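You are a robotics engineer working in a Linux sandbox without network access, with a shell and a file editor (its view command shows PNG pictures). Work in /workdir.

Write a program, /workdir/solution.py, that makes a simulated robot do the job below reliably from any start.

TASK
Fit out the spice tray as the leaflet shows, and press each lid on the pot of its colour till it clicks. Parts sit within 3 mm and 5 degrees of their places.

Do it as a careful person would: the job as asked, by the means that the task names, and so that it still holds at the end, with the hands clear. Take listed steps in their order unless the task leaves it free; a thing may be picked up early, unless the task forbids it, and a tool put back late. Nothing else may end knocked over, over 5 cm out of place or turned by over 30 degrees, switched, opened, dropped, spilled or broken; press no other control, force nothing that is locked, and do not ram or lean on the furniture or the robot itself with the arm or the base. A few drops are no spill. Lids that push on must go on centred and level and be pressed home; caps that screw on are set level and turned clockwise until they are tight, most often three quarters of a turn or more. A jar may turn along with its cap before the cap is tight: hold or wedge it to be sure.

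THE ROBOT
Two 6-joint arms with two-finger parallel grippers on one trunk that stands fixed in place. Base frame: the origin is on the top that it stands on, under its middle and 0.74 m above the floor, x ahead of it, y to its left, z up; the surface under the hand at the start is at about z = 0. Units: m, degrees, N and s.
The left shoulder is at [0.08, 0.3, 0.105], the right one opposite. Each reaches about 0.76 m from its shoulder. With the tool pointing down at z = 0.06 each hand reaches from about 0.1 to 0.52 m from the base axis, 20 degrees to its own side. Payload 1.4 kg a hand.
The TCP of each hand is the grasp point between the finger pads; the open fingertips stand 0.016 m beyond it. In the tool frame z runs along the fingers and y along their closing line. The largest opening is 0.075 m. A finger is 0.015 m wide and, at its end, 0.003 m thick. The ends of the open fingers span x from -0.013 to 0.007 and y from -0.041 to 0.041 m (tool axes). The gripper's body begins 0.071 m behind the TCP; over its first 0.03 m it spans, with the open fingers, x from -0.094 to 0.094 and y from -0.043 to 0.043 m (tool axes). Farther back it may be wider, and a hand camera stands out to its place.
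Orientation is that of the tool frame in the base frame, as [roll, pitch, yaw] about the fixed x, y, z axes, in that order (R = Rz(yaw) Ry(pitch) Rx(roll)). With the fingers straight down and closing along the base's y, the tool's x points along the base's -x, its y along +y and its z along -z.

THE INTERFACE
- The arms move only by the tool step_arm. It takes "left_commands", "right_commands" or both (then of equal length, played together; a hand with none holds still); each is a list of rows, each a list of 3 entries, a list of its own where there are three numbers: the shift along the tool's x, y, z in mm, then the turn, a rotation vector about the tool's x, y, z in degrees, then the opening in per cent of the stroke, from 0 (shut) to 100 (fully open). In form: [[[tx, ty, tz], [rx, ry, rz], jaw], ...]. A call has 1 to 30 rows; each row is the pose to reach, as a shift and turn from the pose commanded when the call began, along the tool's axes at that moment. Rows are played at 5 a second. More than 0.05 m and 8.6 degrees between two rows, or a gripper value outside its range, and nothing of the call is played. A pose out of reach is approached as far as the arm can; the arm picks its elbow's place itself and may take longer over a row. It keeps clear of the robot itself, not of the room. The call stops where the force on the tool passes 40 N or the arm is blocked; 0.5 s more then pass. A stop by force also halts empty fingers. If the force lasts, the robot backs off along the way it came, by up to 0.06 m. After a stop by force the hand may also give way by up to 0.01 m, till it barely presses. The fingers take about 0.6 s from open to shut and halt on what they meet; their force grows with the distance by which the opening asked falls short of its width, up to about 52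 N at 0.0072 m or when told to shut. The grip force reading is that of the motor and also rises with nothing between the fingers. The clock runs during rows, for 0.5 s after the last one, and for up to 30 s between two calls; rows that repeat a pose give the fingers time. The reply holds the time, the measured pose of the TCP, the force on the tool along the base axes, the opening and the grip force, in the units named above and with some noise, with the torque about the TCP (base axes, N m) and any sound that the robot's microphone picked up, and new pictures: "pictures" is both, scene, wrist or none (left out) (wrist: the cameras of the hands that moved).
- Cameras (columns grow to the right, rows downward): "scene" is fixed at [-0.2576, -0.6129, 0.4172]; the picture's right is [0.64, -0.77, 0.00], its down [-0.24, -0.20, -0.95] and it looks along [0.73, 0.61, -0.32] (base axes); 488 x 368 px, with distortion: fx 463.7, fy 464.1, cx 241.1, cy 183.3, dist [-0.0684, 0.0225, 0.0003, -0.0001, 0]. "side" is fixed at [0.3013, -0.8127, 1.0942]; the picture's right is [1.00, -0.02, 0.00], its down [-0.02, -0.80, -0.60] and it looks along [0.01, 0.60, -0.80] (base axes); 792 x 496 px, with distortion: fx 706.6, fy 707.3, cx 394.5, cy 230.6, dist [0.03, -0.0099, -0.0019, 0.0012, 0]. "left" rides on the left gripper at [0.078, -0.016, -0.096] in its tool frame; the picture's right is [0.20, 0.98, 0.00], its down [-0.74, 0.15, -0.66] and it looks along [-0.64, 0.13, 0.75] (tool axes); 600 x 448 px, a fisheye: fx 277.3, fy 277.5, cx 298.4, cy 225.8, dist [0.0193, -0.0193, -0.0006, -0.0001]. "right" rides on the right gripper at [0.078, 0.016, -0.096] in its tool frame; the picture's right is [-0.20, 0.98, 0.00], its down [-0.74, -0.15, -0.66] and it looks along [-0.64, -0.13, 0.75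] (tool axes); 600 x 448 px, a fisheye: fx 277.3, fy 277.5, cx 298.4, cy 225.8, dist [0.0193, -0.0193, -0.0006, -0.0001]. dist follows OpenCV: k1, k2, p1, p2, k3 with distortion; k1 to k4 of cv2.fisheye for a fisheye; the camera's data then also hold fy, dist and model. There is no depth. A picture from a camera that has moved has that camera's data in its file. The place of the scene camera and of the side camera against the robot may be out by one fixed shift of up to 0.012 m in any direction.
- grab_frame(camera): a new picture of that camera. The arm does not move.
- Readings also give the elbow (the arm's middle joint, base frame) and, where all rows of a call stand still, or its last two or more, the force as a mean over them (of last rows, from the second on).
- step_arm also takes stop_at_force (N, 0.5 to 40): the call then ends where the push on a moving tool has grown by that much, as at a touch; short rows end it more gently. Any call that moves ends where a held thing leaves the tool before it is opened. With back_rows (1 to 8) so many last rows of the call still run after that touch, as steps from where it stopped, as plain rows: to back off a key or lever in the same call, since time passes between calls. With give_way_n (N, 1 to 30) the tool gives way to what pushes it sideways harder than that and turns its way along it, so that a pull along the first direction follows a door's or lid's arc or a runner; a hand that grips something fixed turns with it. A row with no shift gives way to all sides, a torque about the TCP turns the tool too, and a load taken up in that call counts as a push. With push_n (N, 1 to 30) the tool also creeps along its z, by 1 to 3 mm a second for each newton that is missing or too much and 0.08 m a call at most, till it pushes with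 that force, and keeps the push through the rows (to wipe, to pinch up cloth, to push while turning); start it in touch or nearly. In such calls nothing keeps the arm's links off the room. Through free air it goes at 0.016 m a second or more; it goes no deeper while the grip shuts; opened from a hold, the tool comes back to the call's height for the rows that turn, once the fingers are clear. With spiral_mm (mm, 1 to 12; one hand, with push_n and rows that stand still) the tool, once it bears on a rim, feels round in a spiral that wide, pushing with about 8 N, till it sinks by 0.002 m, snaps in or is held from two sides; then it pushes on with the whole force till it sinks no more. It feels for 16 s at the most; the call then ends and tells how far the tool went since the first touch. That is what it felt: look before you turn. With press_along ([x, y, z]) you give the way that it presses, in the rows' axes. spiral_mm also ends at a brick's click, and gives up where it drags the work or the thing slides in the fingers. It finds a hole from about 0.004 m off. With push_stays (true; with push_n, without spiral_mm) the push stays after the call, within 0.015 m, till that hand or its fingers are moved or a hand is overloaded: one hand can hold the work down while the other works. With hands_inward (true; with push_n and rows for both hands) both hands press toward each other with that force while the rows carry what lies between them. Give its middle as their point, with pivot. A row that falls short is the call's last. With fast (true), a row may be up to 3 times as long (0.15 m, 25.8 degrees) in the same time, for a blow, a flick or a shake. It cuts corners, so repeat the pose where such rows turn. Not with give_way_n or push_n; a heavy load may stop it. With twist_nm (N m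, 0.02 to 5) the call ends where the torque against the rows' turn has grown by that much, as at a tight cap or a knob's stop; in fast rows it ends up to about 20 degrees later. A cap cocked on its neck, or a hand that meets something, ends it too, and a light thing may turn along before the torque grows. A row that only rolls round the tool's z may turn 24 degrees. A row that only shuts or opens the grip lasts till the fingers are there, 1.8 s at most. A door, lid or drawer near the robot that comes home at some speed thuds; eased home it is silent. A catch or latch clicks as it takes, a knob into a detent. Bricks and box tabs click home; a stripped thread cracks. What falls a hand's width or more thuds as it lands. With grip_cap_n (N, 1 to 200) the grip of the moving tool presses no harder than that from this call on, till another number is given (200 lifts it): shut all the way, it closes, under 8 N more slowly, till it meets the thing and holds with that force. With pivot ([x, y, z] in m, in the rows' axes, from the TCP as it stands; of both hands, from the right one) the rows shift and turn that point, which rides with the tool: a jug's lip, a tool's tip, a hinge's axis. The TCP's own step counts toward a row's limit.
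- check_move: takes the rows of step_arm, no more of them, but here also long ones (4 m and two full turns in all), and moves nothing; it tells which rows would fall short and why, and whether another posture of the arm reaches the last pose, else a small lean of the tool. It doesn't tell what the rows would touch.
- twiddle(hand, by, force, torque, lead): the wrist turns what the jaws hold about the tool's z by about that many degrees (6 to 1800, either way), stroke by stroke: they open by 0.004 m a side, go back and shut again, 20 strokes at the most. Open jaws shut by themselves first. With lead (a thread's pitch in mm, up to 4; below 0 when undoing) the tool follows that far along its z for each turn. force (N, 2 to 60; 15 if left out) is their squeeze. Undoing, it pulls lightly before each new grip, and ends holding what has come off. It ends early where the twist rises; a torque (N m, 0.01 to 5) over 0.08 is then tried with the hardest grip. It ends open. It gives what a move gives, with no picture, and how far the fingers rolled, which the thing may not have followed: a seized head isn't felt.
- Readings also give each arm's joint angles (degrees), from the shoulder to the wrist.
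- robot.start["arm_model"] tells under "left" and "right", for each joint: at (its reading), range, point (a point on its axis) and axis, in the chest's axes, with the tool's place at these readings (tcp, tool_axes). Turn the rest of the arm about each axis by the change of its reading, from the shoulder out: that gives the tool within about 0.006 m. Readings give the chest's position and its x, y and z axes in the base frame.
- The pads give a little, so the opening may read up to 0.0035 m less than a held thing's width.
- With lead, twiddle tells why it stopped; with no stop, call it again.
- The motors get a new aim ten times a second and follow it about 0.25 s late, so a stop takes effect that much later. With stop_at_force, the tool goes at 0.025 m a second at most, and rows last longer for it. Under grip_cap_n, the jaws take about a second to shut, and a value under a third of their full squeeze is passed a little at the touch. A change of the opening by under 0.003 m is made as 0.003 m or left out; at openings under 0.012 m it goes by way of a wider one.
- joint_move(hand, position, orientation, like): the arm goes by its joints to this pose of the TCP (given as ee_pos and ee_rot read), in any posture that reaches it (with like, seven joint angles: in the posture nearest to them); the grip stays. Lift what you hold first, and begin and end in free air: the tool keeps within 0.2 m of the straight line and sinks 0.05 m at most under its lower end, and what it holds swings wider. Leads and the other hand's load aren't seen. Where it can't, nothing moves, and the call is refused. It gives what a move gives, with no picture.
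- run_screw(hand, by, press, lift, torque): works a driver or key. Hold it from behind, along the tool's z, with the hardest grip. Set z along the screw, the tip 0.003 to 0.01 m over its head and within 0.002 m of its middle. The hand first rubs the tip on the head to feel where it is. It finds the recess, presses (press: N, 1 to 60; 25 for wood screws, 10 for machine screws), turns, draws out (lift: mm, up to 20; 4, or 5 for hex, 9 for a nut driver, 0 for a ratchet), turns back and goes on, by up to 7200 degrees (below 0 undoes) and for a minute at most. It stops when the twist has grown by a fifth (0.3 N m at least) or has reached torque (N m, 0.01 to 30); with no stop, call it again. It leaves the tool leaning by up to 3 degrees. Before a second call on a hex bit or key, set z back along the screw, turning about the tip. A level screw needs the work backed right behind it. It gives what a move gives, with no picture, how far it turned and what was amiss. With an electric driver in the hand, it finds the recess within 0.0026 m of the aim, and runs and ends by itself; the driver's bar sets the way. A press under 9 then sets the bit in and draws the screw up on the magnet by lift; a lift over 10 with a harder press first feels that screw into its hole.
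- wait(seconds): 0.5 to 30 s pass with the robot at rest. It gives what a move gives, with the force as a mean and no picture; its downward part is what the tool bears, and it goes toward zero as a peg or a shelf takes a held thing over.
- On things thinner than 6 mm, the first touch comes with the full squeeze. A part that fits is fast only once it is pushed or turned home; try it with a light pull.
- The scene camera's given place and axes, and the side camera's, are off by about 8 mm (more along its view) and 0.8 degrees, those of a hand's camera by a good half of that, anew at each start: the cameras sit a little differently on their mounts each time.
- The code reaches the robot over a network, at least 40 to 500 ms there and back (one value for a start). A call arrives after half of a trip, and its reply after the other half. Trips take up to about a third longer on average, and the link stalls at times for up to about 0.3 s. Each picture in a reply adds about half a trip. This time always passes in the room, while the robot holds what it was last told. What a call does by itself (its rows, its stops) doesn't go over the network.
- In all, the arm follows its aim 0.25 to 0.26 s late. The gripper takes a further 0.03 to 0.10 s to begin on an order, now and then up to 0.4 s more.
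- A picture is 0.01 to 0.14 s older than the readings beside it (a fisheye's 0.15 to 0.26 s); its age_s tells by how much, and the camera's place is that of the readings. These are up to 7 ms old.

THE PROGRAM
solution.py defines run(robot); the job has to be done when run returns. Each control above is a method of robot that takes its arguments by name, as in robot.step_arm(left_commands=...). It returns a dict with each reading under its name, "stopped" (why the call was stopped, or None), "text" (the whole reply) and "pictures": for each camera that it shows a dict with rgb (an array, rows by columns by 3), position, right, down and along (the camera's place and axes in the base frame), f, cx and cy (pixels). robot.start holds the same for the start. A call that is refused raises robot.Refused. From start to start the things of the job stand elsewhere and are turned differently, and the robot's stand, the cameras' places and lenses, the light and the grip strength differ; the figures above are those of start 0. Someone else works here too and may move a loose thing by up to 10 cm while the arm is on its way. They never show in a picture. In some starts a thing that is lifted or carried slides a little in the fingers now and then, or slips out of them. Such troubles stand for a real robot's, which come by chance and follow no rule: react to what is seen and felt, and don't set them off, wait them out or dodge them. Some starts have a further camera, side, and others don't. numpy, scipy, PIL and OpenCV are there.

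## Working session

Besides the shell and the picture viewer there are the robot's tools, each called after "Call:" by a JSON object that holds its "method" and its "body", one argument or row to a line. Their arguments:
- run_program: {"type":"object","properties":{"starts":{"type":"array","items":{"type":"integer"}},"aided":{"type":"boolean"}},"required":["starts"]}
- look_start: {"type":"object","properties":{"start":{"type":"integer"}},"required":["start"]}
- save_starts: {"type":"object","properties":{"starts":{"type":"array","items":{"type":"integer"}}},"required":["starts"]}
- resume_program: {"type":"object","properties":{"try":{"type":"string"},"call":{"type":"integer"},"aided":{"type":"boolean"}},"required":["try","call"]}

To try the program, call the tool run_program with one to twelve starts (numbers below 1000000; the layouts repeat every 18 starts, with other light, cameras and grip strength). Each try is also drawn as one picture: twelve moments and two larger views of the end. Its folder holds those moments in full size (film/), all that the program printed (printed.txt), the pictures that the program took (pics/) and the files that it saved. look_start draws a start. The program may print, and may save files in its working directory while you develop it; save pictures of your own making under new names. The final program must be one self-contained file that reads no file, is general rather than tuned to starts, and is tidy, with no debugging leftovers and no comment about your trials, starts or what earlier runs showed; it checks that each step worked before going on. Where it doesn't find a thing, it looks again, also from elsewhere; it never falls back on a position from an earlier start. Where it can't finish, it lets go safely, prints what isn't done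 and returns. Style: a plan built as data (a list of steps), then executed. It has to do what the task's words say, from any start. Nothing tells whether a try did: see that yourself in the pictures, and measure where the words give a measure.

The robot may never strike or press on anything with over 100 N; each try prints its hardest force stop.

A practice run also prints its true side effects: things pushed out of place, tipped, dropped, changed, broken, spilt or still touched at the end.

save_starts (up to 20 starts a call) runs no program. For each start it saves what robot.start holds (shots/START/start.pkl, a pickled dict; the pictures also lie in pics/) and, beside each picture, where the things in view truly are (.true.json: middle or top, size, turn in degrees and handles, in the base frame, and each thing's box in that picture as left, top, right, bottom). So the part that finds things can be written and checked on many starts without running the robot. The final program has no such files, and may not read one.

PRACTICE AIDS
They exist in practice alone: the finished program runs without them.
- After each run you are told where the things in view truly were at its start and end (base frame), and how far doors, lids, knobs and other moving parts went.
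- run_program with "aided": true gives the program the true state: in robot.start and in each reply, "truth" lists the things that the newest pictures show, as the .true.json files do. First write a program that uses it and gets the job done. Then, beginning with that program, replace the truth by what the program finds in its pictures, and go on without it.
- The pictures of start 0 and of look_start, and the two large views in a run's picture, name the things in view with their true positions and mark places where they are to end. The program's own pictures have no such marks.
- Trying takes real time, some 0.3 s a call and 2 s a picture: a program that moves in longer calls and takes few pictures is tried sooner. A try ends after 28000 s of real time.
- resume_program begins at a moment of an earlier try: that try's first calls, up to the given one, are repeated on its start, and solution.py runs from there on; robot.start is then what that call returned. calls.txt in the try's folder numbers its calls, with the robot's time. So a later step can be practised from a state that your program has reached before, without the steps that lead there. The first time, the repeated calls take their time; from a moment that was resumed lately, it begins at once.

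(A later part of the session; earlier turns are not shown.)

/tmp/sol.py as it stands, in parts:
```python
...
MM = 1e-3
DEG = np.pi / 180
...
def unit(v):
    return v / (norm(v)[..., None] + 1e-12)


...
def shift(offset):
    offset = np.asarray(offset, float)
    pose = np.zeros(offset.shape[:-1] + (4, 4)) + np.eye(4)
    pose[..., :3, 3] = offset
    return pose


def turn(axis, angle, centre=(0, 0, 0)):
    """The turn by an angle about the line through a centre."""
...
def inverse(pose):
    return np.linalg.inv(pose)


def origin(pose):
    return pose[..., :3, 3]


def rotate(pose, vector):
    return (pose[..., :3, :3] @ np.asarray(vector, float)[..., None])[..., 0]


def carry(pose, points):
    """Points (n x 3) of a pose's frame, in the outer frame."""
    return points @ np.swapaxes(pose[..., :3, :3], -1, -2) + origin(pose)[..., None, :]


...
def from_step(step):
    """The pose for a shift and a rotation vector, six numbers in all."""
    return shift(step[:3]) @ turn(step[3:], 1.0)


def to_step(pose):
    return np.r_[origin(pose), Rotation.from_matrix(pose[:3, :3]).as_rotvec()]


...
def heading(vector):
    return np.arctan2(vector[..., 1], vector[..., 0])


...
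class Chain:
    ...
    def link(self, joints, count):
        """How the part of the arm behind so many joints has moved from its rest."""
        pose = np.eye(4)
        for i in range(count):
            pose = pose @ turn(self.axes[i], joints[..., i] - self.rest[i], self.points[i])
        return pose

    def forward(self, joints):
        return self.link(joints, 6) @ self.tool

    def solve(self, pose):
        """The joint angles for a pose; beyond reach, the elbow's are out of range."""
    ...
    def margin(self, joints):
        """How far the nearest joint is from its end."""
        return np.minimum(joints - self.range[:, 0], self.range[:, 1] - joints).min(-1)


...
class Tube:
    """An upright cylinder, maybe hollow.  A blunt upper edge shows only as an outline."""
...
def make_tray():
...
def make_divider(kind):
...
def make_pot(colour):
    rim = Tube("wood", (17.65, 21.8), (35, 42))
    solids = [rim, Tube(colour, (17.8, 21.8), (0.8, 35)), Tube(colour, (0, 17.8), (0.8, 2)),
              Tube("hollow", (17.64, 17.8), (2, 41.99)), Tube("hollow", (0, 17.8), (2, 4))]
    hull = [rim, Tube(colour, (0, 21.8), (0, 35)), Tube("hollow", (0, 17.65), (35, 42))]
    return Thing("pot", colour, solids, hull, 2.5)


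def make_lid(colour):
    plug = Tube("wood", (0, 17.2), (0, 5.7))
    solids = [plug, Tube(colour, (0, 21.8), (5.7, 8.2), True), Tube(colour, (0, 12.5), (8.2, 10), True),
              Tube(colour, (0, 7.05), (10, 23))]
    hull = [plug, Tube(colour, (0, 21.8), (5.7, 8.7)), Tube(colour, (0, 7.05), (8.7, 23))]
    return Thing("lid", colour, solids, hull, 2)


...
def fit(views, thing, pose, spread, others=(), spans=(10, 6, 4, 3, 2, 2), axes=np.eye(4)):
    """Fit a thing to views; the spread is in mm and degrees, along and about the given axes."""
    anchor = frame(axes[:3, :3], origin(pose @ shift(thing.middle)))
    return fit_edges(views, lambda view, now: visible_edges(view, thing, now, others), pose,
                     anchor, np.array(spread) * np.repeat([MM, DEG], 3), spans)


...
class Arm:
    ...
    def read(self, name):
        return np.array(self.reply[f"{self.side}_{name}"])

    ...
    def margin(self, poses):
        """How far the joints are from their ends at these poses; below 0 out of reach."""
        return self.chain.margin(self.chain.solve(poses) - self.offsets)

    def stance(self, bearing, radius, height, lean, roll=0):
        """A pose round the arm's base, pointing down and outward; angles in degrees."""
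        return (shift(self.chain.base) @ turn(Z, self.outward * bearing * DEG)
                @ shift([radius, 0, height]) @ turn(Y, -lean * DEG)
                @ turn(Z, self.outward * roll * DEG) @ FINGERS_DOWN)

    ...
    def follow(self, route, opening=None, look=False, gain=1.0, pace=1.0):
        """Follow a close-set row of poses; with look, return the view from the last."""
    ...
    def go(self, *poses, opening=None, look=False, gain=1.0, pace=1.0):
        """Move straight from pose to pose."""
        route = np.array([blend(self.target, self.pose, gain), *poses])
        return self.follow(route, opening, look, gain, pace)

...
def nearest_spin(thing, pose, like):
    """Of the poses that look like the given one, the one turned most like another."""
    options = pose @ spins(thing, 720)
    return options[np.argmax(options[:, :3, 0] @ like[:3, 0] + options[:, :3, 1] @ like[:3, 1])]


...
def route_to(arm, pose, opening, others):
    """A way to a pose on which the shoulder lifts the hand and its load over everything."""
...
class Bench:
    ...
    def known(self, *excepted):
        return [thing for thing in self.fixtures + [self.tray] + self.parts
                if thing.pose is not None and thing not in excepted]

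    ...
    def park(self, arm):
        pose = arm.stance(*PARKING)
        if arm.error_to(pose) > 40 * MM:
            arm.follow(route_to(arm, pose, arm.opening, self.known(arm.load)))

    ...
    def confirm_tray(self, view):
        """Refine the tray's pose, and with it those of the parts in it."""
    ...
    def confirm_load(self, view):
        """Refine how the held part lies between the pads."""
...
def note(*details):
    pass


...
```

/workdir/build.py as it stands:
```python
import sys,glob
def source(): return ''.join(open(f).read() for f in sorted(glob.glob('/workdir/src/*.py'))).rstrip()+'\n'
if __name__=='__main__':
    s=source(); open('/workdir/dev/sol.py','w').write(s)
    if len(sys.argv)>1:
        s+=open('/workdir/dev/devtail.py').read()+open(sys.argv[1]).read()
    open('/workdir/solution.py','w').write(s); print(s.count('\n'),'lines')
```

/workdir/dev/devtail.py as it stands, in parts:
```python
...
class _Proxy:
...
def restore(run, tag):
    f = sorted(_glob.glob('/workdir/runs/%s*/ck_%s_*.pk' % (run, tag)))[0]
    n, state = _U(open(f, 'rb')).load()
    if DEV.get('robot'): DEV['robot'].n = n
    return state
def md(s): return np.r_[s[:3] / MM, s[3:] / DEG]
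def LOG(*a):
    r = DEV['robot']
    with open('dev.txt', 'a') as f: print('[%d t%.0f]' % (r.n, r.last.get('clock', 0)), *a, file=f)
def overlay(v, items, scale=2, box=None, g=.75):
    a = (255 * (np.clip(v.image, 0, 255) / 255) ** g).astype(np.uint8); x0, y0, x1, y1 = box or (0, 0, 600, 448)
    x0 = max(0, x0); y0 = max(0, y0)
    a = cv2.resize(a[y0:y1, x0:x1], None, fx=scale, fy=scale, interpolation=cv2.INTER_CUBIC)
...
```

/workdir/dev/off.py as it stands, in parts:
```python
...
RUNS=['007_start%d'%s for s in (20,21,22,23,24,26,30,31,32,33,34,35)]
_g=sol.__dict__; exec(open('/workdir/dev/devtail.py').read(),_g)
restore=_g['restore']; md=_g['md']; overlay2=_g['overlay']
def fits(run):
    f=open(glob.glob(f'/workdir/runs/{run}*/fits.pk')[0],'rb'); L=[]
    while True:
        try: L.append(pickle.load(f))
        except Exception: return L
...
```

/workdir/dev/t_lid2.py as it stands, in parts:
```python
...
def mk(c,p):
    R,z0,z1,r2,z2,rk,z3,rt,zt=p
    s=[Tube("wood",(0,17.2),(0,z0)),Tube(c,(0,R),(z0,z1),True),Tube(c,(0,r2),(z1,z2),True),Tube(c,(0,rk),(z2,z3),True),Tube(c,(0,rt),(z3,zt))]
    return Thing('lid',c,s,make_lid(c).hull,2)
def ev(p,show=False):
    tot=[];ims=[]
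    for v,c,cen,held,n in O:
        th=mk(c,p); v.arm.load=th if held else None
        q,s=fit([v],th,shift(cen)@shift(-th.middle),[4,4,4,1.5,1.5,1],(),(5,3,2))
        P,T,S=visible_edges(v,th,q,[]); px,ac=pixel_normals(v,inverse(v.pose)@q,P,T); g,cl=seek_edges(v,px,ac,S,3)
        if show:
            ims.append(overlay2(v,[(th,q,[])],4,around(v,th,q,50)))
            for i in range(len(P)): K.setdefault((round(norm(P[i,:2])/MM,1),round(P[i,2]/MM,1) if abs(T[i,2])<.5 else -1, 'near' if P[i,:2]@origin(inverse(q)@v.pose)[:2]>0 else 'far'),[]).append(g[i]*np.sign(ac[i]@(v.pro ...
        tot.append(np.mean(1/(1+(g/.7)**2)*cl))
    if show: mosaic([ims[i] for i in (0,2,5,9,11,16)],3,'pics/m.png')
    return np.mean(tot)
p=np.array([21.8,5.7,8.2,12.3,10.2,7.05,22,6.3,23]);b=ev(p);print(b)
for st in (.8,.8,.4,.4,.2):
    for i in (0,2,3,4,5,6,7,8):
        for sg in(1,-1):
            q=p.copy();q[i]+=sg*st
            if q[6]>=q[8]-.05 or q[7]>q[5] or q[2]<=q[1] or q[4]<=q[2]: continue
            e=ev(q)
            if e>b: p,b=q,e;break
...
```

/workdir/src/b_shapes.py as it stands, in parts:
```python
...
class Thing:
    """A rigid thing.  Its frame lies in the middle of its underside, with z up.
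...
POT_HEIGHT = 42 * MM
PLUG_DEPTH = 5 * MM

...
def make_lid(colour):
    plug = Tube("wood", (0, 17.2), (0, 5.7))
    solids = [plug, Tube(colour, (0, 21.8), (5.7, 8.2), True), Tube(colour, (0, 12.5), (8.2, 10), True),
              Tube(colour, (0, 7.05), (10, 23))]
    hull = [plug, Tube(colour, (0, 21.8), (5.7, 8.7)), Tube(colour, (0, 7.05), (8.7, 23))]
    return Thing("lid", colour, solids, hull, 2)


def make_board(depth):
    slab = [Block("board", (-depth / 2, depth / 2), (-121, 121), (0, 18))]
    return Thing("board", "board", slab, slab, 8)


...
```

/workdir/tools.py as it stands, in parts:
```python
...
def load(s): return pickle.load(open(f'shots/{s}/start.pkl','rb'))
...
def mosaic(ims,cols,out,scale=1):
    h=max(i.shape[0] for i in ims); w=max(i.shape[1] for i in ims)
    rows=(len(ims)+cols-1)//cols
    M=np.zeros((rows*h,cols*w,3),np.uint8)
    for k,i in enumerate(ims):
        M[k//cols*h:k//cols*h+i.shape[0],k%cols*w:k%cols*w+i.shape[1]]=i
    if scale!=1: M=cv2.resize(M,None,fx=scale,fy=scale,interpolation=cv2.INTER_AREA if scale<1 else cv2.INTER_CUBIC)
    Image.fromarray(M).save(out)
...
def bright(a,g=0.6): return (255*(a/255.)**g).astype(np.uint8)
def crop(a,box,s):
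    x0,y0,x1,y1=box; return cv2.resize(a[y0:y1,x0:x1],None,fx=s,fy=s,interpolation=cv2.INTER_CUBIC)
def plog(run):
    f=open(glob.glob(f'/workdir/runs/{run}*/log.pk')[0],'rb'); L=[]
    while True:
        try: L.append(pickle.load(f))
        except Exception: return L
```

View /workdir/pics/m.png

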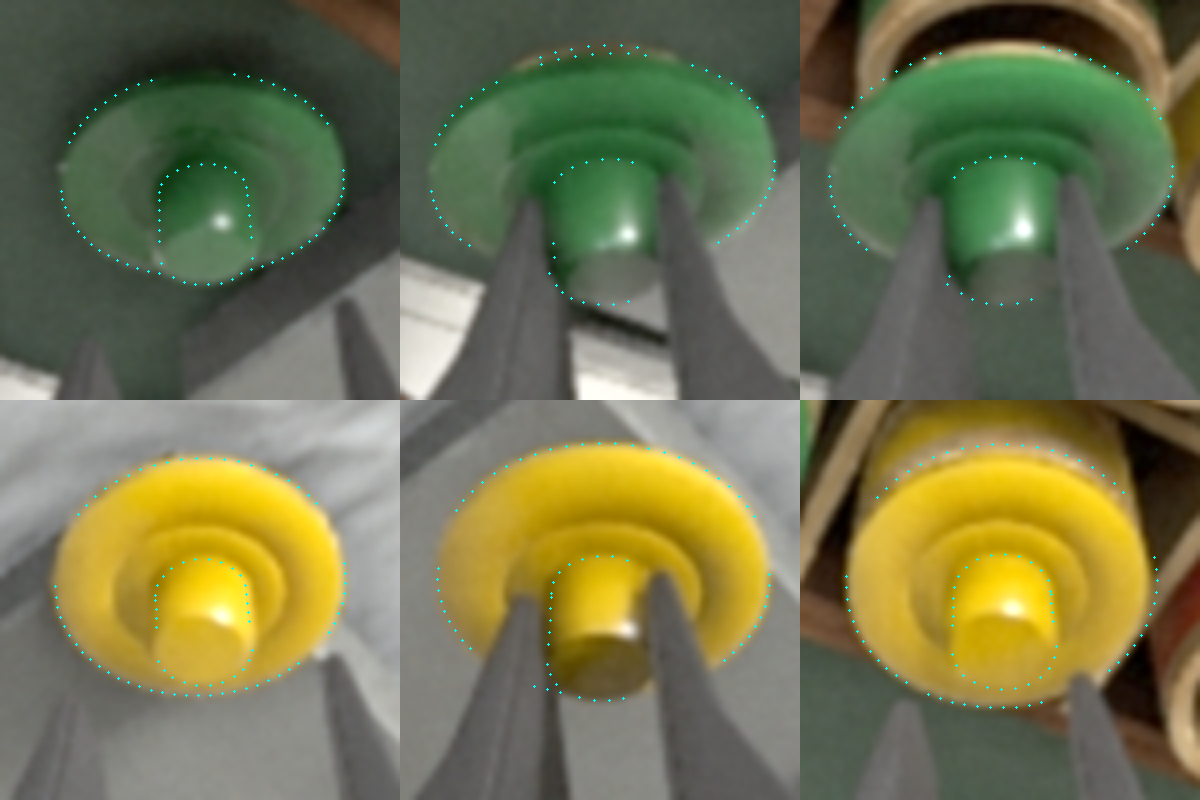

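```bash
cd /workdir && cat > dev/x_a.py <<'E'
def txt(arm): 
    r=arm.reply
    return [l for l in r['text'].split('\n') if not l.startswith(('left','right','clock','chest'))][:4]
def lidmeasure(bench,arm,pot,view,tag=''):
    bench.confirm_tray(view); bench.confirm_load(view)
    p=origin(inverse(bench.tray.pose)@pot.pose); pot.pose=bench.tray.pose@shift([p[0],p[1],8*MM])
    pose,sup=fit([view],pot,pot.pose,(2,2,0.1,0.1,0.1,0.1),bench.known(pot),(6,4,3,2,2))
    note('pot',pot,view,pose,sup); pot.pose=pose
    m=md(to_step(inverse(pot.pose@shift(36.3*MM*Z))@nearest_spin(arm.load,arm.load.pose,pot.pose)))
    LOG('LID',tag,m,'F',arm.read('contact_force'),'pot in tray',origin(inverse(bench.tray.pose)@pot.pose)/MM,txt(arm)); return m
def run(robot):
    robot=_Proxy(robot); bench,plan,arm,width,place=restore('021','h10')
    for k in range(9,15):
        n=make_lid(plan[k].part.colour); plan[k].part.solids=n.solids
    pot=plan[4].part; lid=plan[10].part; left=bench.arms[0]
    P0=arm.pose
    P=arm.stance(-50,0.33,0.13,5); arm.go(shift(40*MM*Z)@P0,P,look=True); c=origin(arm.pose@arm.grip@shift(8*MM*Z))
    for d,dz in ((.19,0),(.16,0),(.16,-.03)):
        b=heading(c-left.chain.base)/DEG; T=left.stance(b,0,0,70)
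        T=shift(c-origin(T@left.mount)-d*unit((c-left.chain.base)*[1,1,0])+dz*Z)@T
        T=turn(Z,20*DEG,origin(T@left.mount))@T
        LOG('margin',left.margin(T)/DEG,origin(T))
        try: left.follow(route_to(left,T,0,bench.known(lid)),0,True); LOG('side',c)
        except Setback as e: LOG(e)
    bench.park(left); arm.go(shift(40*MM*Z)@P0,P0)
    def tgt(h,dx=0,dy=0): return nearest_spin(pot,pot.pose@shift([dx*MM,dy*MM,0]),arm.load.pose)@shift((36.3+h)*MM*Z)@inverse(arm.grip)
    lidmeasure(bench,arm,pot,arm.go(tgt(30),look=True))
    for dx,dy in ((2,0),(0,-2),(-3,0),(0,3),(4.5,0)):
        for h in (20,13,8):
            m=lidmeasure(bench,arm,pot,arm.go(tgt(h,dx,dy),look=True,pace=.2,gain=1 if h>19 else .7),(dx,dy))
        T=arm.target
        for h in (-12,-24):
            m=lidmeasure(bench,arm,pot,arm.go(shift(h*MM*Z)@T,look=True,pace=.1,gain=0),'push')
        lidmeasure(bench,arm,pot,arm.go(shift(22*MM*Z)@T,look=True,pace=.5,gain=0),'up')
E
python build.py dev/x_a.py
```

```text
1592 lines
```

Call:
{"method": "resume_program", "body": {
  "try": "021_start0",
  "call": 181
}}

```text
start 0: the program crashed; ended at 413 s after 7 calls; force stops 0; side effects: spice yellow lid is still touched; picture: runs/022_start0/film.png
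truly, at the start (base frame, m): spice tray middle [0.348, -0.04, 0.018], turned -90.0 degrees; long divider middle [0.446, 0.205, 0.032], turned -90.0 degrees; short divider middle [0.403, 0.205, 0.032], turned -90.0 degrees; short divider middle [0.489, 0.205, 0.032], turned -90.0 degrees; red spice pot middle [0.332, -0.187, 0.039], turned 176.0 degrees; yellow spice pot middle [0.489, -0.358, 0.039], turned 177.0 degrees; green spice pot middle [0.235, -0.241, 0.021], turned 114.0 degrees; blue spice pot middle [0.347, -0.399, 0.039], turned 8.0 degrees; orange spice pot middle [0.3, -0.338, 0.039], turned 162.0 degrees; black spice pot middle [0.373, -0.248, 0.039], turned -83.0 degrees; red pot lid middle [0.348, 0.091, 0.03], turned 81.0 degrees; yellow pot lid middle [0.231, 0.095, 0.03], turned 169.0 degrees; green pot lid middle [0.465, 0.056, 0.012], turned -142.0 degrees; blue pot lid middle [0.369, 0.311, 0.03], turned -132.0 degrees; orange pot lid middle [0.27, 0.297, 0.03], turned -104.0 degrees; black pot lid middle [0.236, 0.217, 0.03], turned 63.0 degrees
truly, at the end (base frame, m): spice tray middle [0.353, -0.039, 0.018], turned -90.0 degrees; long divider middle [0.353, -0.039, 0.022], turned -90.0 degrees; short divider middle [0.353, -0.067, 0.022], turned 0.0 degrees; short divider middle [0.353, -0.011, 0.022], turned 0.0 degrees; red spice pot middle [0.381, 0.016, 0.029], turned -142.0 degrees; yellow spice pot middle [0.383, -0.038, 0.029], turned -111.0 degrees; green spice pot middle [0.378, -0.095, 0.029], turned 123.0 degrees; blue spice pot middle [0.325, 0.016, 0.029], turned 67.0 degrees; orange spice pot middle [0.324, -0.039, 0.029], turned -53.0 degrees; black spice pot middle [0.328, -0.095, 0.029], turned -73.0 degrees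; red pot lid middle [0.348, 0.091, 0.03], turned 81.0 degrees; yellow pot lid middle [0.381, -0.037, 0.084], turned 147.0 degrees; green pot lid middle [0.378, -0.095, 0.056], turned -155.0 degrees; blue pot lid middle [0.369, 0.311, 0.03], turned -132.0 degrees; orange pot lid middle [0.27, 0.297, 0.03], turned -104.0 degrees; black pot lid middle [0.236, 0.217, 0.03], turned 63.0 degrees
Traceback (most recent call last):
  File "solution.py", line 1585, in run
    lidmeasure(bench,arm,pot,arm.go(tgt(30),look=True))
    ~~~~~~~~~~^^^^^^^^^^^^^^^^^^^^^^^^^^^^^^^^^^^^^^^^^
  File "solution.py", line 1565, in lidmeasure
    pose,sup=fit([view],pot,pot.pose,(2,2,0.1,0.1,0.1,0.1),bench.known(pot),(6,4,3,2,2))
             ~~~^^^^^^^^^^^^^^^^^^^^^^^^^^^^^^^^^^^^^^^^^^^^^^^^^^^^^^^^^^^^^^^^^^^^^^^^
  File "solution.py", line 586, in fit
    return fit_edges(views, lambda view, now: visible_edges(view, thing, now, others), pose,
  File "solution.py", line 565, in fit_edges
    points, tangents, sides = edges_of(view, poses[0])
                              ~~~~~~~~^^^^^^^^^^^^^^^^
  File "solution.py", line 586, in <lambda>
    return fit_edges(views, lambda view, now: visible_edges(view, thing, now, others), pose,
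                                              ~~~~~~~~~~~~~^^^^^^^^^^^^^^^^^^^^^^^^^^
  File "solution.py", line 511, in visible_edges
    points, tangents = map(np.concatenate, zip(*(
                                           ~~~^^^
  File "solution.py", line 512, in <genexpr>
    edge for solid in thing.solids for edge in solid.edges(eye, thing.step))))
                                               ~~~~~~~~~~~^^^^^^^^^^^^^^^^^
  File "solution.py", line 249, in edges
    shown = spokes[spokes @ eye < radius] if self.blunt else spokes
                                             ^^^^^^^^^^
AttributeError: 'Tube' object has no attribute 'blunt'
```

```bash
cd /workdir && cat runs/022_start0/dev.txt | grep -vE "^\S+ \S+ (tray|pot|load)" | cut -c1-200
```

```text
[182 t400] margin 38.64863189481096 [0.38 0.06 0.16]
[183 t404] side [ 0.39 -0.04  0.12]
[183 t404] margin 44.18340787424419 [0.4  0.04 0.16]
[184 t405] side [ 0.39 -0.04  0.12]
[184 t405] margin 39.24253744184561 [0.4  0.04 0.13]
[185 t407] side [ 0.39 -0.04  0.12]
```

```bash
cd /workdir && python - <<'E'
s=open('dev/devtail.py').read()
s=s.replace("    if DEV.get('robot'): DEV['robot'].n = n\n","""    if DEV.get('robot'): DEV['robot'].n = n
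    b = state[0]
    for t in b.parts + [b.tray]:
        new = make_tray() if t.kind == 'tray' else make_pot(t.colour) if t.kind == 'pot' else make_lid(t.colour) if t.kind == 'lid' else make_divider(t.kind)
        for k, v in new.__dict__.items():
            if k not in ('pose', 'merit', 'placed') or k not in t.__dict__: setattr(t, k, v)
    for t in b.fixtures:
        for so in t.solids: so.blunt = False
""")
open('dev/devtail.py','w').write(s)
E
python - <<'E'
import sys; sys.path.insert(0,'dev')
from off import *
L=plog('022'); ims=[L[i][2]['pictures']['left']['rgb'] for i in (2,3,4)]
mosaic([bright(i,.8) for i in ims],3,'pics/m.png',.7)
E
```

```text
(no output)
```

View /workdir/pics/m.png

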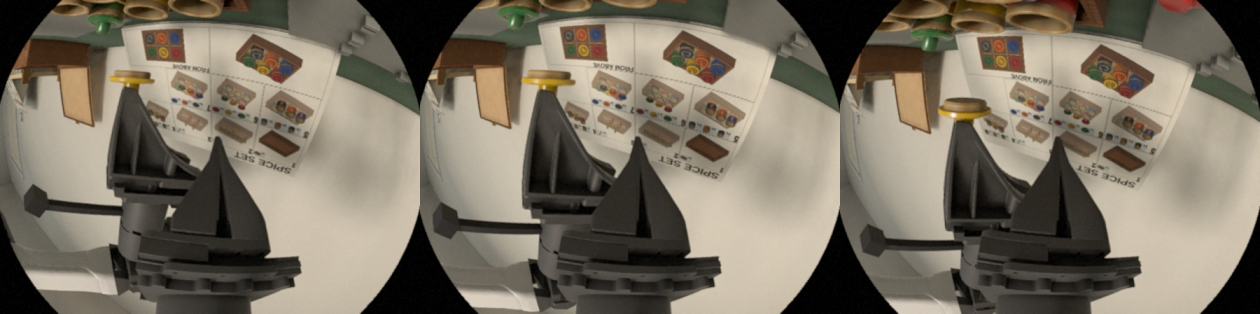

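```bash
cd /workdir && python - <<'E'
import sys; sys.path.insert(0,'dev')
from off import *
L=plog('022'); ims=[L[i][2]['pictures']['left']['rgb'] for i in (3,4)]
mosaic([crop(bright(ims[0],.8),(135,85,235,150),10)[::-1],crop(bright(ims[1],.8),(130,125,230,190),10)[::-1]],1,'pics/m.png')
E
```

```text
(no output)
```

View /workdir/pics/m.png

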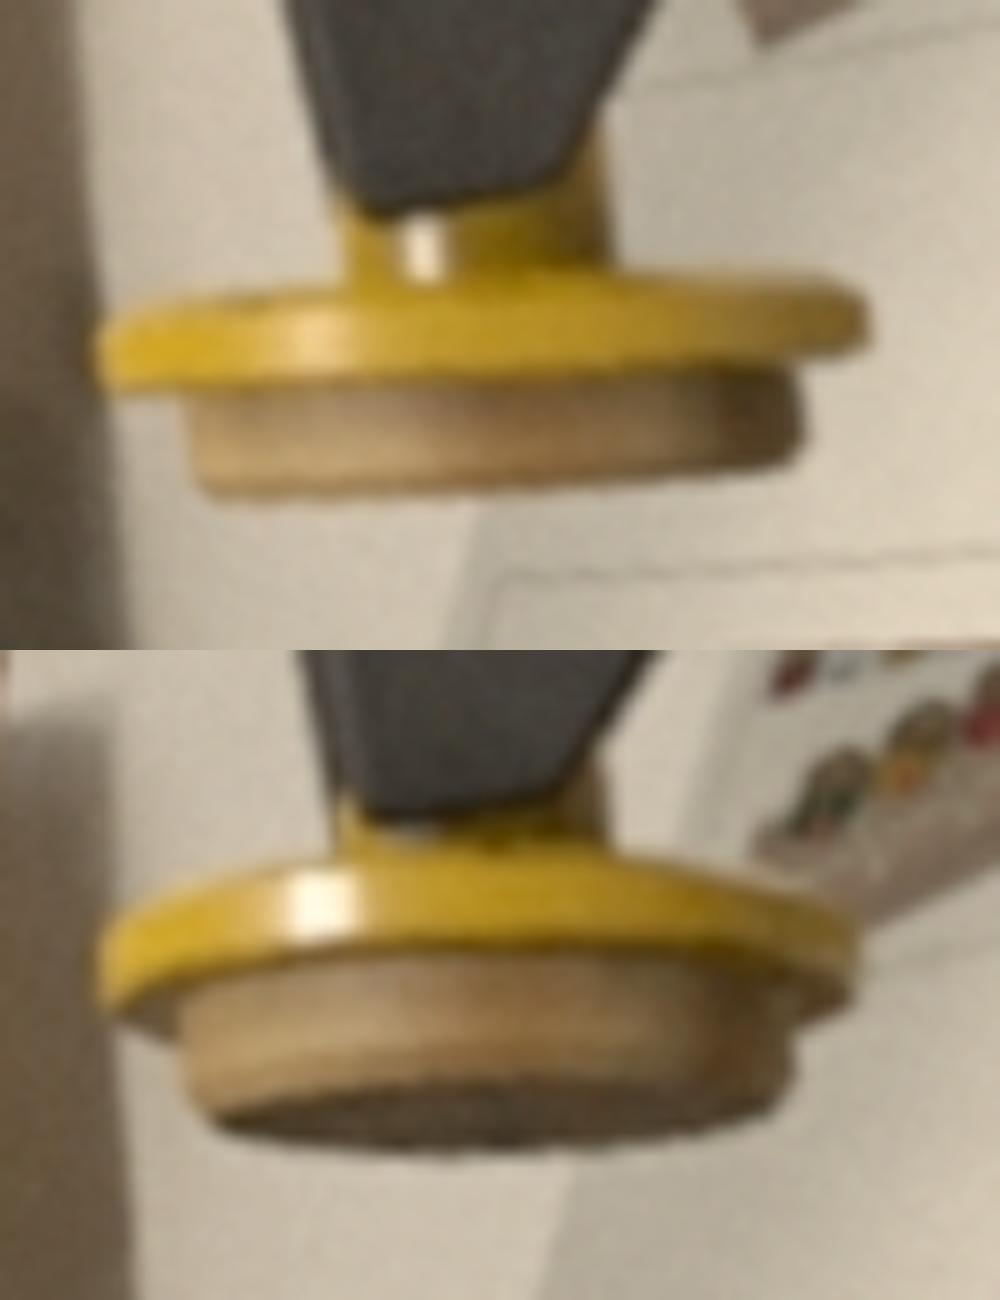

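```bash
cd /workdir && python - <<'E'
s=open('dev/t_lid2.py').read()
s=s.replace('''    R,z0,z1,r2,z2,rk,z3,rt,zt=p
    s=[Tube("wood",(0,17.2),(0,z0)),Tube(c,(0,R),(z0,z1),True),Tube(c,(0,r2),(z1,z2),True),Tube(c,(0,rk),(z2,z3),True),Tube(c,(0,rt),(z3,zt))]''','''    R,z0,z1,rk,z3,rp,zp=p
    s=[Tube("wood",(0,rp),(zp,z0)),Tube(c,(0,R),(z0,z1),True),Tube(c,(0,rk),(z1,z3),True)]''')
s=s.replace('p=np.array([21.8,5.7,8.2,12.3,10.2,7.05,22,6.3,23])','p=np.array([22,6,9.2,7.6,22.2,17.4,.7])').replace('(.8,.8,.4,.4,.2)','(.4,.4,.2,.2,.1)').replace('(0,2,3,4,5,6,7,8)','(0,2,3,4,6)').replace('            if q[6]>=q[8]-.05 or q[7]>q[5] or q[2]<=q[1] or q[4]<=q[2]: continue\n','')
s=s.replace("        tot.append","        if show: a=inverse(v.tool)@fit([v],th,q,[4,4,4,6,6,1],(),(5,3,2,2))[0]; print(n,held,(origin(a@shift(11.5*MM*Z))/MM).round(1),(a[:2,2]/DEG).round(1),(rotate(inverse(v.tool),Z)[:2]/DEG).round(1),'%.2f'%s)\n        tot.append")
open('dev/t_lid2.py','w').write(s)
E
python dev/t_lid2.py
```

```text
0.6376695939302017
[22.   6.   9.6  7.2 22.2 17.4  0.3] 0.6675094818766167
[22.   6.   9.6  7.2 22.2 17.4 -0.1] 0.6725844207413295
[22.   6.   9.6  7.  22.4 17.4  0.1] 0.6799082095289516
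[22.   6.   9.6  7.  22.4 17.4  0.3] 0.6801940144691523
[22.   6.   9.6  7.  22.4 17.4  0.3] 0.6801940144691523
154 False [ 0.6 -3.1 55.7] [-21.4   0.8] [-20.   -0.6] 0.67
155 False [ 0.7 -0.9 33.7] [-21.4  -0.8] [-20.5  -0.8] 0.72
159 True [ 0.5  0.5 19. ] [-23.3   3.4] [-19.9  -0.2] 0.57
160 True [ 1.2  0.3 18.4] [-19.9  -0.7] [-21.4   0.3] 0.69
161 True [ 1.6  0.3 17.4] [-20.    0.3] [-17.7   0.5] 0.79
162 True [ 2.   0.3 17.1] [-19.7  -0. ] [-14.    0.1] 0.62
163 True [ 1.9  0.3 17.2] [-19.4  -0.1] [-14.5   0. ] 0.70
164 True [ 1.7  0.3 17.3] [-19.5   0.1] [-15.1   0. ] 0.74
173 False [13.9  1.9 36.3] [-17.1   2. ] [-15.3   0.4] 0.60
174 False [-2.5 -1.7 47.2] [-10.1   1.9] [-9.3  0.2] 0.78
175 False [ 1.1  1.3 33.4] [-11.3   0.2] [-10.5  -0.8] 0.71
180 True [-1.9  0.2 21.4] [-10.3  -2.3] [-10.2  -0.7] 0.80
181 True [-1.1  0.4 20. ] [-10.  -1.] [-7.7  0.2] 0.91
182 True [-1.3  0.3 20.4] [-8.8 -0.5] [-6.4  0.4] 0.90
183 True [-0.9  0.5 19.7] [-9.5 -0.8] [-4.9  0.4] 0.84
184 True [-1.   0.5 19.7] [-9.4 -0.8] [-4.4  0.4] 0.82
194 False [ 3.6  1.2 38.6] [-8.9  1.3] [-6.2  0.5] 0.66
(np.float64(7.0), -1, 'near') 82 [-0.9  0.3  1.4]
(np.float64(7.0), np.float64(9.6), 'near') 152 [-0.6 -0.1  0.2]
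(np.float64(7.0), np.float64(22.4), 'far') 133 [-0.   0.1  0.6]
(np.float64(17.4), np.float64(0.3), 'near') 28 [-0.1  0.1  0.3]
(np.float64(22.0), -1, 'near') 20 [0.3 0.5 0.7]
(np.float64(22.0), np.float64(6.0), 'near') 396 [-0.3 -0.   0.2]
(np.float64(22.0), np.float64(9.6), 'far') 367 [-0.4 -0.1  0.1]
(np.float64(22.0), np.float64(9.6), 'near') 75 [-0.   0.2  0.6]
```

View /workdir/pics/m.png

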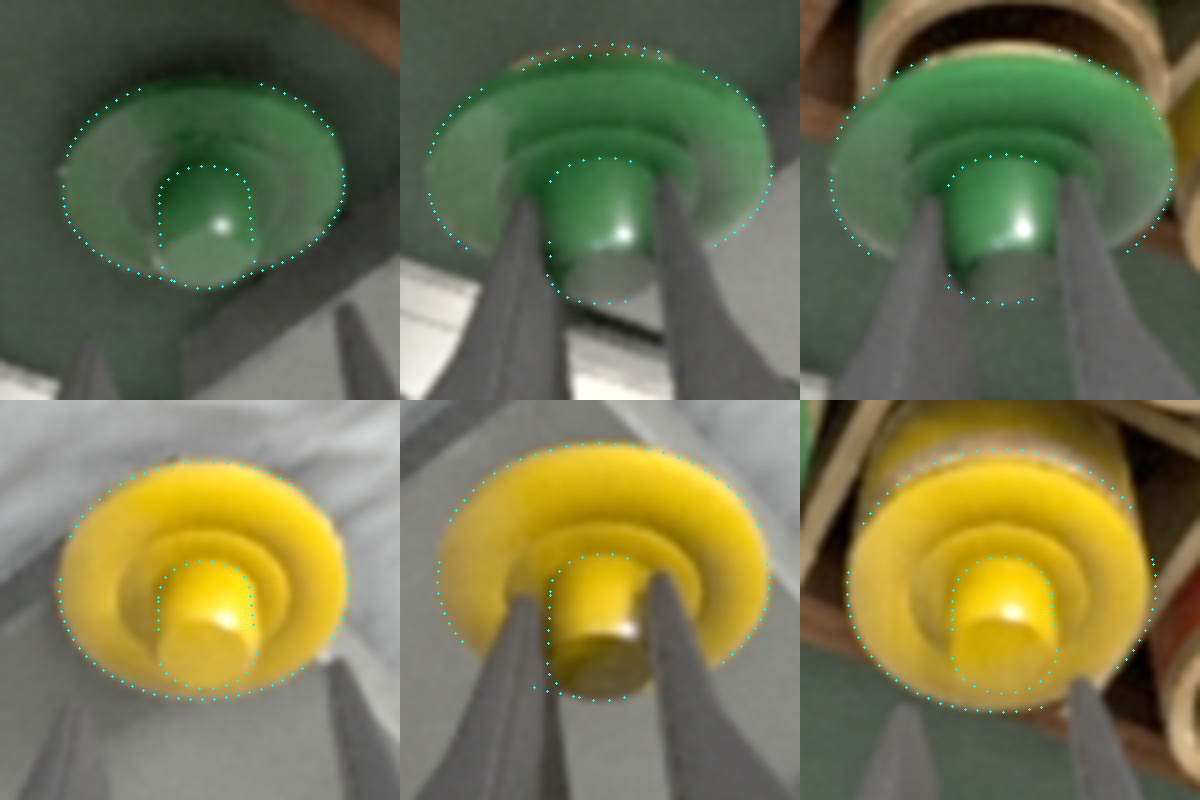

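```bash
cd /workdir && python - <<'E'
s=open('src/b_shapes.py').read()
i=s.index('    plug = Tube("wood", (0, 17.2)'); j=s.index('def make_board')
s=s[:i]+'''    solids = [Tube("wood", (0, 17.3), (0, 6)), Tube(colour, (0, 21.9), (6, 9.6), blunt=True),
              Tube(colour, (0, 7.2), (9.6, 22.4), blunt=True)]
    return Thing("lid", colour, solids, solids, 2)


'''+s[j:]
s=s.replace('PLUG_DEPTH = 5 * MM','PLUG_DEPTH = 6 * MM')
open('src/b_shapes.py','w').write(s)
s=open('dev/x_a.py').read()
i=s.index('    for k in range(9,15)'); j=s.index('    def tgt')
s=s[:i]+"    pot=plan[4].part; lid=plan[10].part\n"+s[j:]
open('dev/x_a.py','w').write(s.replace('36.3','36'))
E
python build.py dev/x_a.py
```

```text
1585 lines
```

Call:
{"method": "resume_program", "body": {
  "try": "021_start0",
  "call": 181
}}

```text
start 0: the program ran to its end; ended at 455 s after 31 calls; force stops 0; side effects: spice yellow lid is still touched; picture: runs/023_start0/film.png
truly, at the start (base frame, m): spice tray middle [0.348, -0.04, 0.018], turned -90.0 degrees; long divider middle [0.446, 0.205, 0.032], turned -90.0 degrees; short divider middle [0.403, 0.205, 0.032], turned -90.0 degrees; short divider middle [0.489, 0.205, 0.032], turned -90.0 degrees; red spice pot middle [0.332, -0.187, 0.039], turned 176.0 degrees; yellow spice pot middle [0.489, -0.358, 0.039], turned 177.0 degrees; green spice pot middle [0.235, -0.241, 0.021], turned 114.0 degrees; blue spice pot middle [0.347, -0.399, 0.039], turned 8.0 degrees; orange spice pot middle [0.3, -0.338, 0.039], turned 162.0 degrees; black spice pot middle [0.373, -0.248, 0.039], turned -83.0 degrees; red pot lid middle [0.348, 0.091, 0.03], turned 81.0 degrees; yellow pot lid middle [0.231, 0.095, 0.03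], turned 169.0 degrees; green pot lid middle [0.465, 0.056, 0.012], turned -142.0 degrees; blue pot lid middle [0.369, 0.311, 0.03], turned -132.0 degrees; orange pot lid middle [0.27, 0.297, 0.03], turned -104.0 degrees; black pot lid middle [0.236, 0.217, 0.03], turned 63.0 degrees
truly, at the end (base frame, m): spice tray middle [0.353, -0.039, 0.018], turned -90.0 degrees; long divider middle [0.353, -0.039, 0.022], turned -90.0 degrees; short divider middle [0.353, -0.067, 0.022], turned 0.0 degrees; short divider middle [0.353, -0.011, 0.022], turned 0.0 degrees; red spice pot middle [0.381, 0.016, 0.029], turned -142.0 degrees; yellow spice pot middle [0.383, -0.04, 0.029], turned -111.0 degrees; green spice pot middle [0.378, -0.095, 0.029], turned 123.0 degrees; blue spice pot middle [0.325, 0.016, 0.029], turned 67.0 degrees; orange spice pot middle [0.324, -0.039, 0.029], turned -53.0 degrees; black spice pot middle [0.328, -0.095, 0.029], turned -73.0 degrees; red pot lid middle [0.348, 0.091, 0.03], turned 81.0 degrees; yellow pot lid middle [0.384, -0.046, 0.087], turned 145.0 degrees; green pot lid middle [0.378, -0.095, 0.056], turned -154.0 degrees; blue pot lid middle [0.369, 0.311, 0.03], turned -132.0 degrees; orange pot lid middle [0.27, 0.297, 0.03], turned -104.0 degrees; black pot lid middle [0.236, 0.217, 0.03], turned 63.0 degrees
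```

```bash
cd /workdir && cat runs/023_start0/dev.txt | grep -vE "^\S+ \S+ (tray|pot|load)" | cut -c1-200
```

```text
[182 t401] LID  [-0.52 -1.43 29.72 -1.65 -0.72 -0.16] F [-1.3 -0.4 -0.8] pot in tray [-0.51 29.85  8.01] []
[183 t403] LID (2, 0) [ 3.19 -0.31 15.45 -0.83 -0.69  0.18] F [ 0.6  0.  -0.7] pot in tray [-0.83 29.76  8.  ] []
[184 t404] LID (2, 0) [ 3.43  0.36 12.22 -0.1  -0.11  0.11] F [ 0.3  0.4 -0.5] pot in tray [-1.17 29.97  8.  ] []
[185 t406] LID (2, 0) [ 3.1  -0.5   9.29 -0.15 -0.28  0.07] F [ 0.  -0.2 -0.5] pot in tray [-0.97 30.85  8.02] []
[186 t408] LID push [ 0.52  0.28  1.83 -0.26 -0.27  0.09] F [0.4 0.3 1.8] pot in tray [ 0.41 31.53  8.01] []
[187 t410] LID push [0.12 0.49 1.76 1.96 1.51 0.03] F [0.2 0.2 7. ] pot in tray [ 0.52 31.58  8.01] []
[188 t412] LID up [ 0.04  0.51 30.49 -0.11  0.04  0.09] F [-0.1  0.6 -0.1] pot in tray [ 1.85 30.05  8.01] []
[189 t414] LID (0, -2) [ 1.1  -2.06 19.9  -0.13 -0.07  0.  ] F [-0.1  0.4  0.4] pot in tray [ 2.01 30.02  8.  ] []
[190 t415] LID (0, -2) [ 0.05 -2.04 14.31  0.04  0.14  0.04] F [0.  0.3 0.1] pot in tray [ 1.97 30.51  8.  ] []
[191 t416] LID (0, -2) [-0.54 -1.82  8.92 -0.02  0.05  0.04] F [0.3 1.  1. ] pot in tray [ 1.82 31.13  8.01] []
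[192 t419] LID push [ 0.18 -0.5   2.19  0.28  0.17  0.03] F [1.  0.9 4.4] pot in tray [ 0.71 30.15  8.  ] []
[193 t421] LID push [-0.14 -0.3   1.76  1.36  1.09  0.02] F [1.1 0.5 8.2] pot in tray [ 0.94 30.18  8.01] []
[194 t422] LID up [ 0.57 -0.68 30.46 -0.06  0.09  0.06] F [ 0.1 -0.4 -0.3] pot in tray [ 2.07 27.77  8.01] []
[195 t424] LID (-3, 0) [-3.95  1.3  24.83  0.43  0.07  0.24] F [ 0.4  0.3 -0.3] pot in tray [ 2.49 27.75  8.01] []
[196 t426] LID (-3, 0) [-3.72 -0.63 12.34  0.26 -0.07 -0.08] F [-0.3  0.1 -0.2] pot in tray [ 2.68 28.08  8.  ] []
[197 t427] LID (-3, 0) [-3.95 -1.76  7.47 -0.63 -0.29  0.07] F [-0.3 -0.2 -0.4] pot in tray [ 2.54 28.49  8.  ] []
[198 t430] LID push [-3.96 -2.11  6.75  0.14  0.83  0.07] F [1.1 0.4 6. ] pot in tray [ 0.52 29.4   8.  ] []
[199 t432] LID push [-3.97 -1.93  5.97  0.47  1.37  0.15] F [ 0.4  0.2 10.8] pot in tray [-0.95 29.42  8.  ] []
[200 t433] LID up [-4.94 -1.33 25.62 -0.76  0.26  0.14] F [0.7 0.7 0.5] pot in tray [ 1.86 28.12  8.01] []
[201 t435] LID (0, 3) [ 0.7   4.01 20.97  0.05 -0.11  0.06] F [0.1 0.5 0.2] pot in tray [ 1.78 27.92  8.01] []
[202 t437] LID (0, 3) [ 1.32  3.54 12.97 -0.2  -0.41  0.05] F [ 1.1  0.6 -0.1] pot in tray [ 1.39 27.95  8.01] []
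[203 t438] LID (0, 3) [ 1.97  3.31  7.62  0.07 -0.23  0.15] F [0.6 0.3 0.2] pot in tray [ 0.96 28.4   8.  ] []
[204 t440] LID push [0.56 3.58 6.47 0.99 0.31 0.18] F [0.4 0.7 3.6] pot in tray [ 1.84 29.99  8.  ] []
[205 t443] LID push [1.12 1.23 6.53 1.96 0.49 0.05] F [0.7 0.  7.8] pot in tray [ 1.27 34.55  8.02] []
[206 t444] LID up [ 2.4   3.31 33.79  0.34 -0.51  0.11] F [ 0.1 -1.8  0.4] pot in tray [ 1.52 29.13  8.01] []
[207 t446] LID (4.5, 0) [ 2.99 -1.37 16.21 -0.27 -0.14  0.19] F [1.2 1.3 0.4] pot in tray [ 0.95 28.92  8.  ] []
[208 t448] LID (4.5, 0) [ 2.82 -2.59 11.99 -0.37 -0.25  0.19] F [ 0.1 -0.3  0.5] pot in tray [ 1.23 30.06  8.01] []
[209 t449] LID (4.5, 0) [ 4.2   0.18  8.38 -0.19 -0.11 -0.14] F [0.  0.9 0.2] pot in tray [ 0.97 29.97  8.01] []
[210 t451] LID push [ 4.46  0.47  7.24  0.6   0.42 -0.14] F [0.8 0.8 4.7] pot in tray [ 1.04 29.85  8.01] []
[211 t454] LID push [ 4.14  0.25  6.81 -0.56 -0.54 -0.14] F [0.8 0.3 9.2] pot in tray [ 1.27 30.69  8.01] []
[212 t455] LID up [ 6.83  0.44 32.64 -1.64 -1.41  0.24] F [-0.4 -1.5 -0.3] pot in tray [ 1.25 29.45  8.01] []
```

```bash
cd /workdir && cat > dev/t_stiff.py <<'E'
from off import *
def jac(ch,q):
    P=ch.forward(q); J=[]
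    for i in range(6):
        Lk=ch.link(q,i); a=rotate(Lk,ch.axes[i]); p=carry(Lk,ch.points[i:i+1])[0]; J.append(np.r_[np.cross(a,origin(P)-p),a])
    return np.array(J)
rows=[]
for run,ck,base in (('021',('019','s9'),153),('023',('021','h10'),181)):
    bench=restore(*ck)[0]; arm=bench.arms[1]; aim=arm.aim; L=plog(run); F=fits(run)
    for i,(name,kw,r) in enumerate(L):
        if 'right_commands' not in kw: continue
        s=kw['right_commands'][-1]; aim=aim@from_step(np.r_[np.array(s[0])*MM,np.array(s[1])*DEG]); arm.reply=r
        q=arm.joints; qc=arm.chain.solve(aim); W=np.r_[arm.read('contact_force'),arm.read('ft_torque')]
        tau=-jac(arm.chain,q)@W
        f=[x for x in F if x[0]==i+base and x[1]=='tray']
        if f: rows.append((run,i+base,qc-q,tau,W,f[0][7],arm.pose,jac(arm.chain,q)))
D=np.array([r[2] for r in rows]); T=np.array([r[3] for r in rows])
for j in range(6):
    k=np.polyfit(T[:,j],D[:,j],1); print(j,'kp',1/k[0],'bias deg',k[1]/DEG,'res deg',np.std(D[:,j]-np.polyval(k,T[:,j]))/DEG,'tau range',T[:,j].min(),T[:,j].max())
for r in rows[:24]: print(r[1],(r[2]/DEG).round(1),r[3].round(2),r[4].round(1),(origin(r[5])/MM).round(1),(to_step(r[5])[3:]/DEG).round(1)[:2])
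E
python dev/t_stiff.py
```

```text
0 kp 405.21073043734293 bias deg -0.057395587004461256 res deg 0.1538582789911453 tau range -0.3686840084272538 0.5886752973135737
1 kp 90.06129277503908 bias deg -0.07974995828653994 res deg 0.5082954128658662 tau range -0.7731138730319359 10.754166379234901
2 kp 75.90595758347585 bias deg 0.22405845809025393 res deg 0.3863870858807558 tau range -1.318739068619699 5.938235093008751
3 kp 16.353683890813524 bias deg -0.861504350662278 res deg 1.382185081584393 tau range -1.383202748367787 0.4176483872735381
4 kp 135.935187371842 bias deg 0.2927047003911087 res deg 0.2223034762629265 tau range -0.27443452794999396 0.22272078220261654
5 kp 91.21436297841063 bias deg -0.026278216571715658 res deg 0.1593172857218888 tau range -0.11334218218852578 0.0879320632918392
160 [-0.1 -0.7  0.2  0.2  0.2  0.1] [-0.11 -0.77 -1.32 -0.73  0.07 -0.07] [-2.5 -1.1 -2.3  0.   0.  -0. ] [363.  -42.   -0.9] [ 0.1 -0. ]
161 [ 0.3 -0.3  0.4 -0.   0.6  0.2] [-0.04 -0.21 -0.06  0.09  0.04 -0.01] [ 0.3  0.3 -0.6  0.   0.   0. ] [363.6 -42.4  -0.7] [ 0.1 -0.1]
162 [ 0.3 -0.3  0.2 -0.2  0.4  0.3] [ 0.05 -0.3  -0.47 -0.24 -0.01 -0.01] [-0.8 -0.6 -0.8  0.   0.  -0. ] [362.7 -42.2  -0.3] [-0.   0.1]
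163 [ 0.2 -0.2 -0.1  0.1  0.2  0.2] [ 0.13 -0.22 -0.06  0.1  -0.05  0.02] [ 0.5 -0.1 -0.7  0.  -0.   0. ] [362.6 -41.5  -0.5] [ 0.1 -0. ]
164 [ 0.2 -0.3  0.2  0.1  0.1  0.1] [-0.07  0.26  0.3   0.11  0.04 -0.01] [0.3 0.4 0.7 0.  0.  0. ] [362.8 -41.6  -0.5] [0.  0.1]
165 [ 0.1  0.   1.2 -0.5  0.1  0. ] [ 0.01  1.43  1.07  0.09 -0.    0.01] [ 0.1  0.   3.9  0.  -0.   0. ] [362.5 -41.2  -0.7] [ 0. -0.]
166 [ 0.1  1.5  1.6 -1.4  0.1  0. ] [ 0.27  3.52  2.61  0.19 -0.13  0.08] [ 0.4 -0.7  9.7 -0.  -0.   0. ] [362.6 -41.1  -1.1] [ 0.1 -0.1]
167 [ 0.1  3.1  2.6 -3.1  0.1 -0.1] [ 0.14  5.2   3.26 -0.26  0.02 -0.01] [-2.  -1.7 14.5  0.1  0.   0. ] [362.7 -41.1  -1.2] [-0.1  0. ]
168 [ 0.1  4.7  3.2 -4.5  0.1 -0. ] [-0.29  7.3   4.11 -0.8   0.22 -0.11] [-5.2 -2.3 20.7  0.   0.  -0. ] [362.7 -41.   -2.2] [ 0.  -0.1]
169 [-0.   6.4  3.5 -5.5  0.2 -0.2] [ 0.29  9.11  5.05 -0.98 -0.01 -0.08] [-6.1 -4.6 25.8  0.1 -0.  -0. ] [362.  -41.3  -5.8] [-0.5 -0. ]
170 [-0.   7.9  4.3 -7.4  0.4 -0.4] [-0.03 10.47  5.49 -1.38  0.1  -0.07] [-8.5 -5.3 29.9  0.  -0.1  0. ] [360.7 -42.1  -4.1] [-0.2  0.2]
171 [ 0.1  0.6 -0.6  0.5  0.4 -0.2] [ 0.08 -0.17 -0.69 -0.51  0.   -0.  ] [-1.8 -1.4 -0.4  0.1 -0.   0. ] [364.  -41.1  -0.2] [ 0.2 -0.1]
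173 [ 0.3  0.2 -0.5  0.6  0.5  0.1] [ 0.11  0.21 -0.08 -0.25 -0.02  0.03] [-0.6 -0.8  0.7  0.   0.   0. ] [363.9 -42.2  -0.2] [-0.   0.1]
181 [-0.1 -0.5  0.7 -0.1  0.1 -0.2] [ 0.02  0.11 -0.03 -0.12 -0.02  0.  ] [-0.3 -0.3  0.3 -0.   0.   0. ] [363.7 -41.9   0.5] [0.3 0.1]
182 [-0.2  0.  -0.1  0.5  0.1 -0.4] [ 0.05 -0.14 -0.1  -0.03 -0.03 -0.02] [ 0.  -0.1 -0.3 -0.   0.  -0. ] [364.3 -42.6   0.5] [0.1 0. ]
183 [-0.1 -0.  -0.1  0.3  0.3 -0.3] [ 0.21  0.   -0.07 -0.08 -0.07  0.  ] [ 0.  -0.6  0.   0.   0.  -0. ] [364.2 -42.8   0.7] [0.1 0.3]
184 [-0.1 -0.3  0.5 -0.1  0.2 -0. ] [ 0.02 -0.08 -0.23 -0.2  -0.02  0.  ] [-0.7 -0.6 -0.2  0.  -0.   0. ] [364.1 -42.4   0.6] [0.1 0.3]
185 [-0.1 -0.4  0.6 -0.4  0.1  0.1] [-0.33  0.69  0.75  0.36  0.11 -0.04] [ 0.7  1.6  1.6 -0.  -0.  -0. ] [363.5 -41.8   0.9] [0.2 0.2]
186 [-0.2  0.1  1.3 -1.3  0.1  0.1] [-0.07  2.03  1.49  0.21 -0.01  0.03] [ 1.   0.9  5.1 -0.  -0.   0. ] [363.2 -41.3   0.4] [0.1 0.2]
187 [-0.1  1.   2.4 -2.6  0.   0. ] [-0.12  3.7   2.61  0.25  0.03 -0.01] [ 1.3  1.4  9.4 -0.  -0.   0. ] [363.7 -41.8   0.1] [0.1 0.1]
188 [-0.1  2.4  3.5 -4.   0.1  0.1] [-0.1   5.87  3.49 -0.32  0.03  0.  ] [-0.3  0.  15.1 -0.  -0.   0. ] [364.  -42.1  -0.5] [0.1 0.1]
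189 [-0.1  4.4  3.3 -4.4  0.1  0. ] [-0.37  6.93  3.83 -0.67  0.13 -0.02] [-2.1 -0.6 17.9 -0.  -0.   0. ] [363.8 -41.6  -0.9] [0.  0.2]
190 [-0.2  5.3  4.8 -6.4  0.  -0. ] [-0.31  8.5   4.62 -0.88  0.16 -0.06] [-2.8 -1.2 21.9  0.  -0.  -0. ] [363.7 -41.6  -1.3] [-0.   0.1]
191 [-0.2  7.   5.  -7.2  0.1  0.1] [-0.15 10.75  5.94 -0.92  0.11 -0.05] [-3.3 -2.1 27.4  0.1 -0.1 -0. ] [363.5 -41.8  -3.3] [-0.2  0. ]
```

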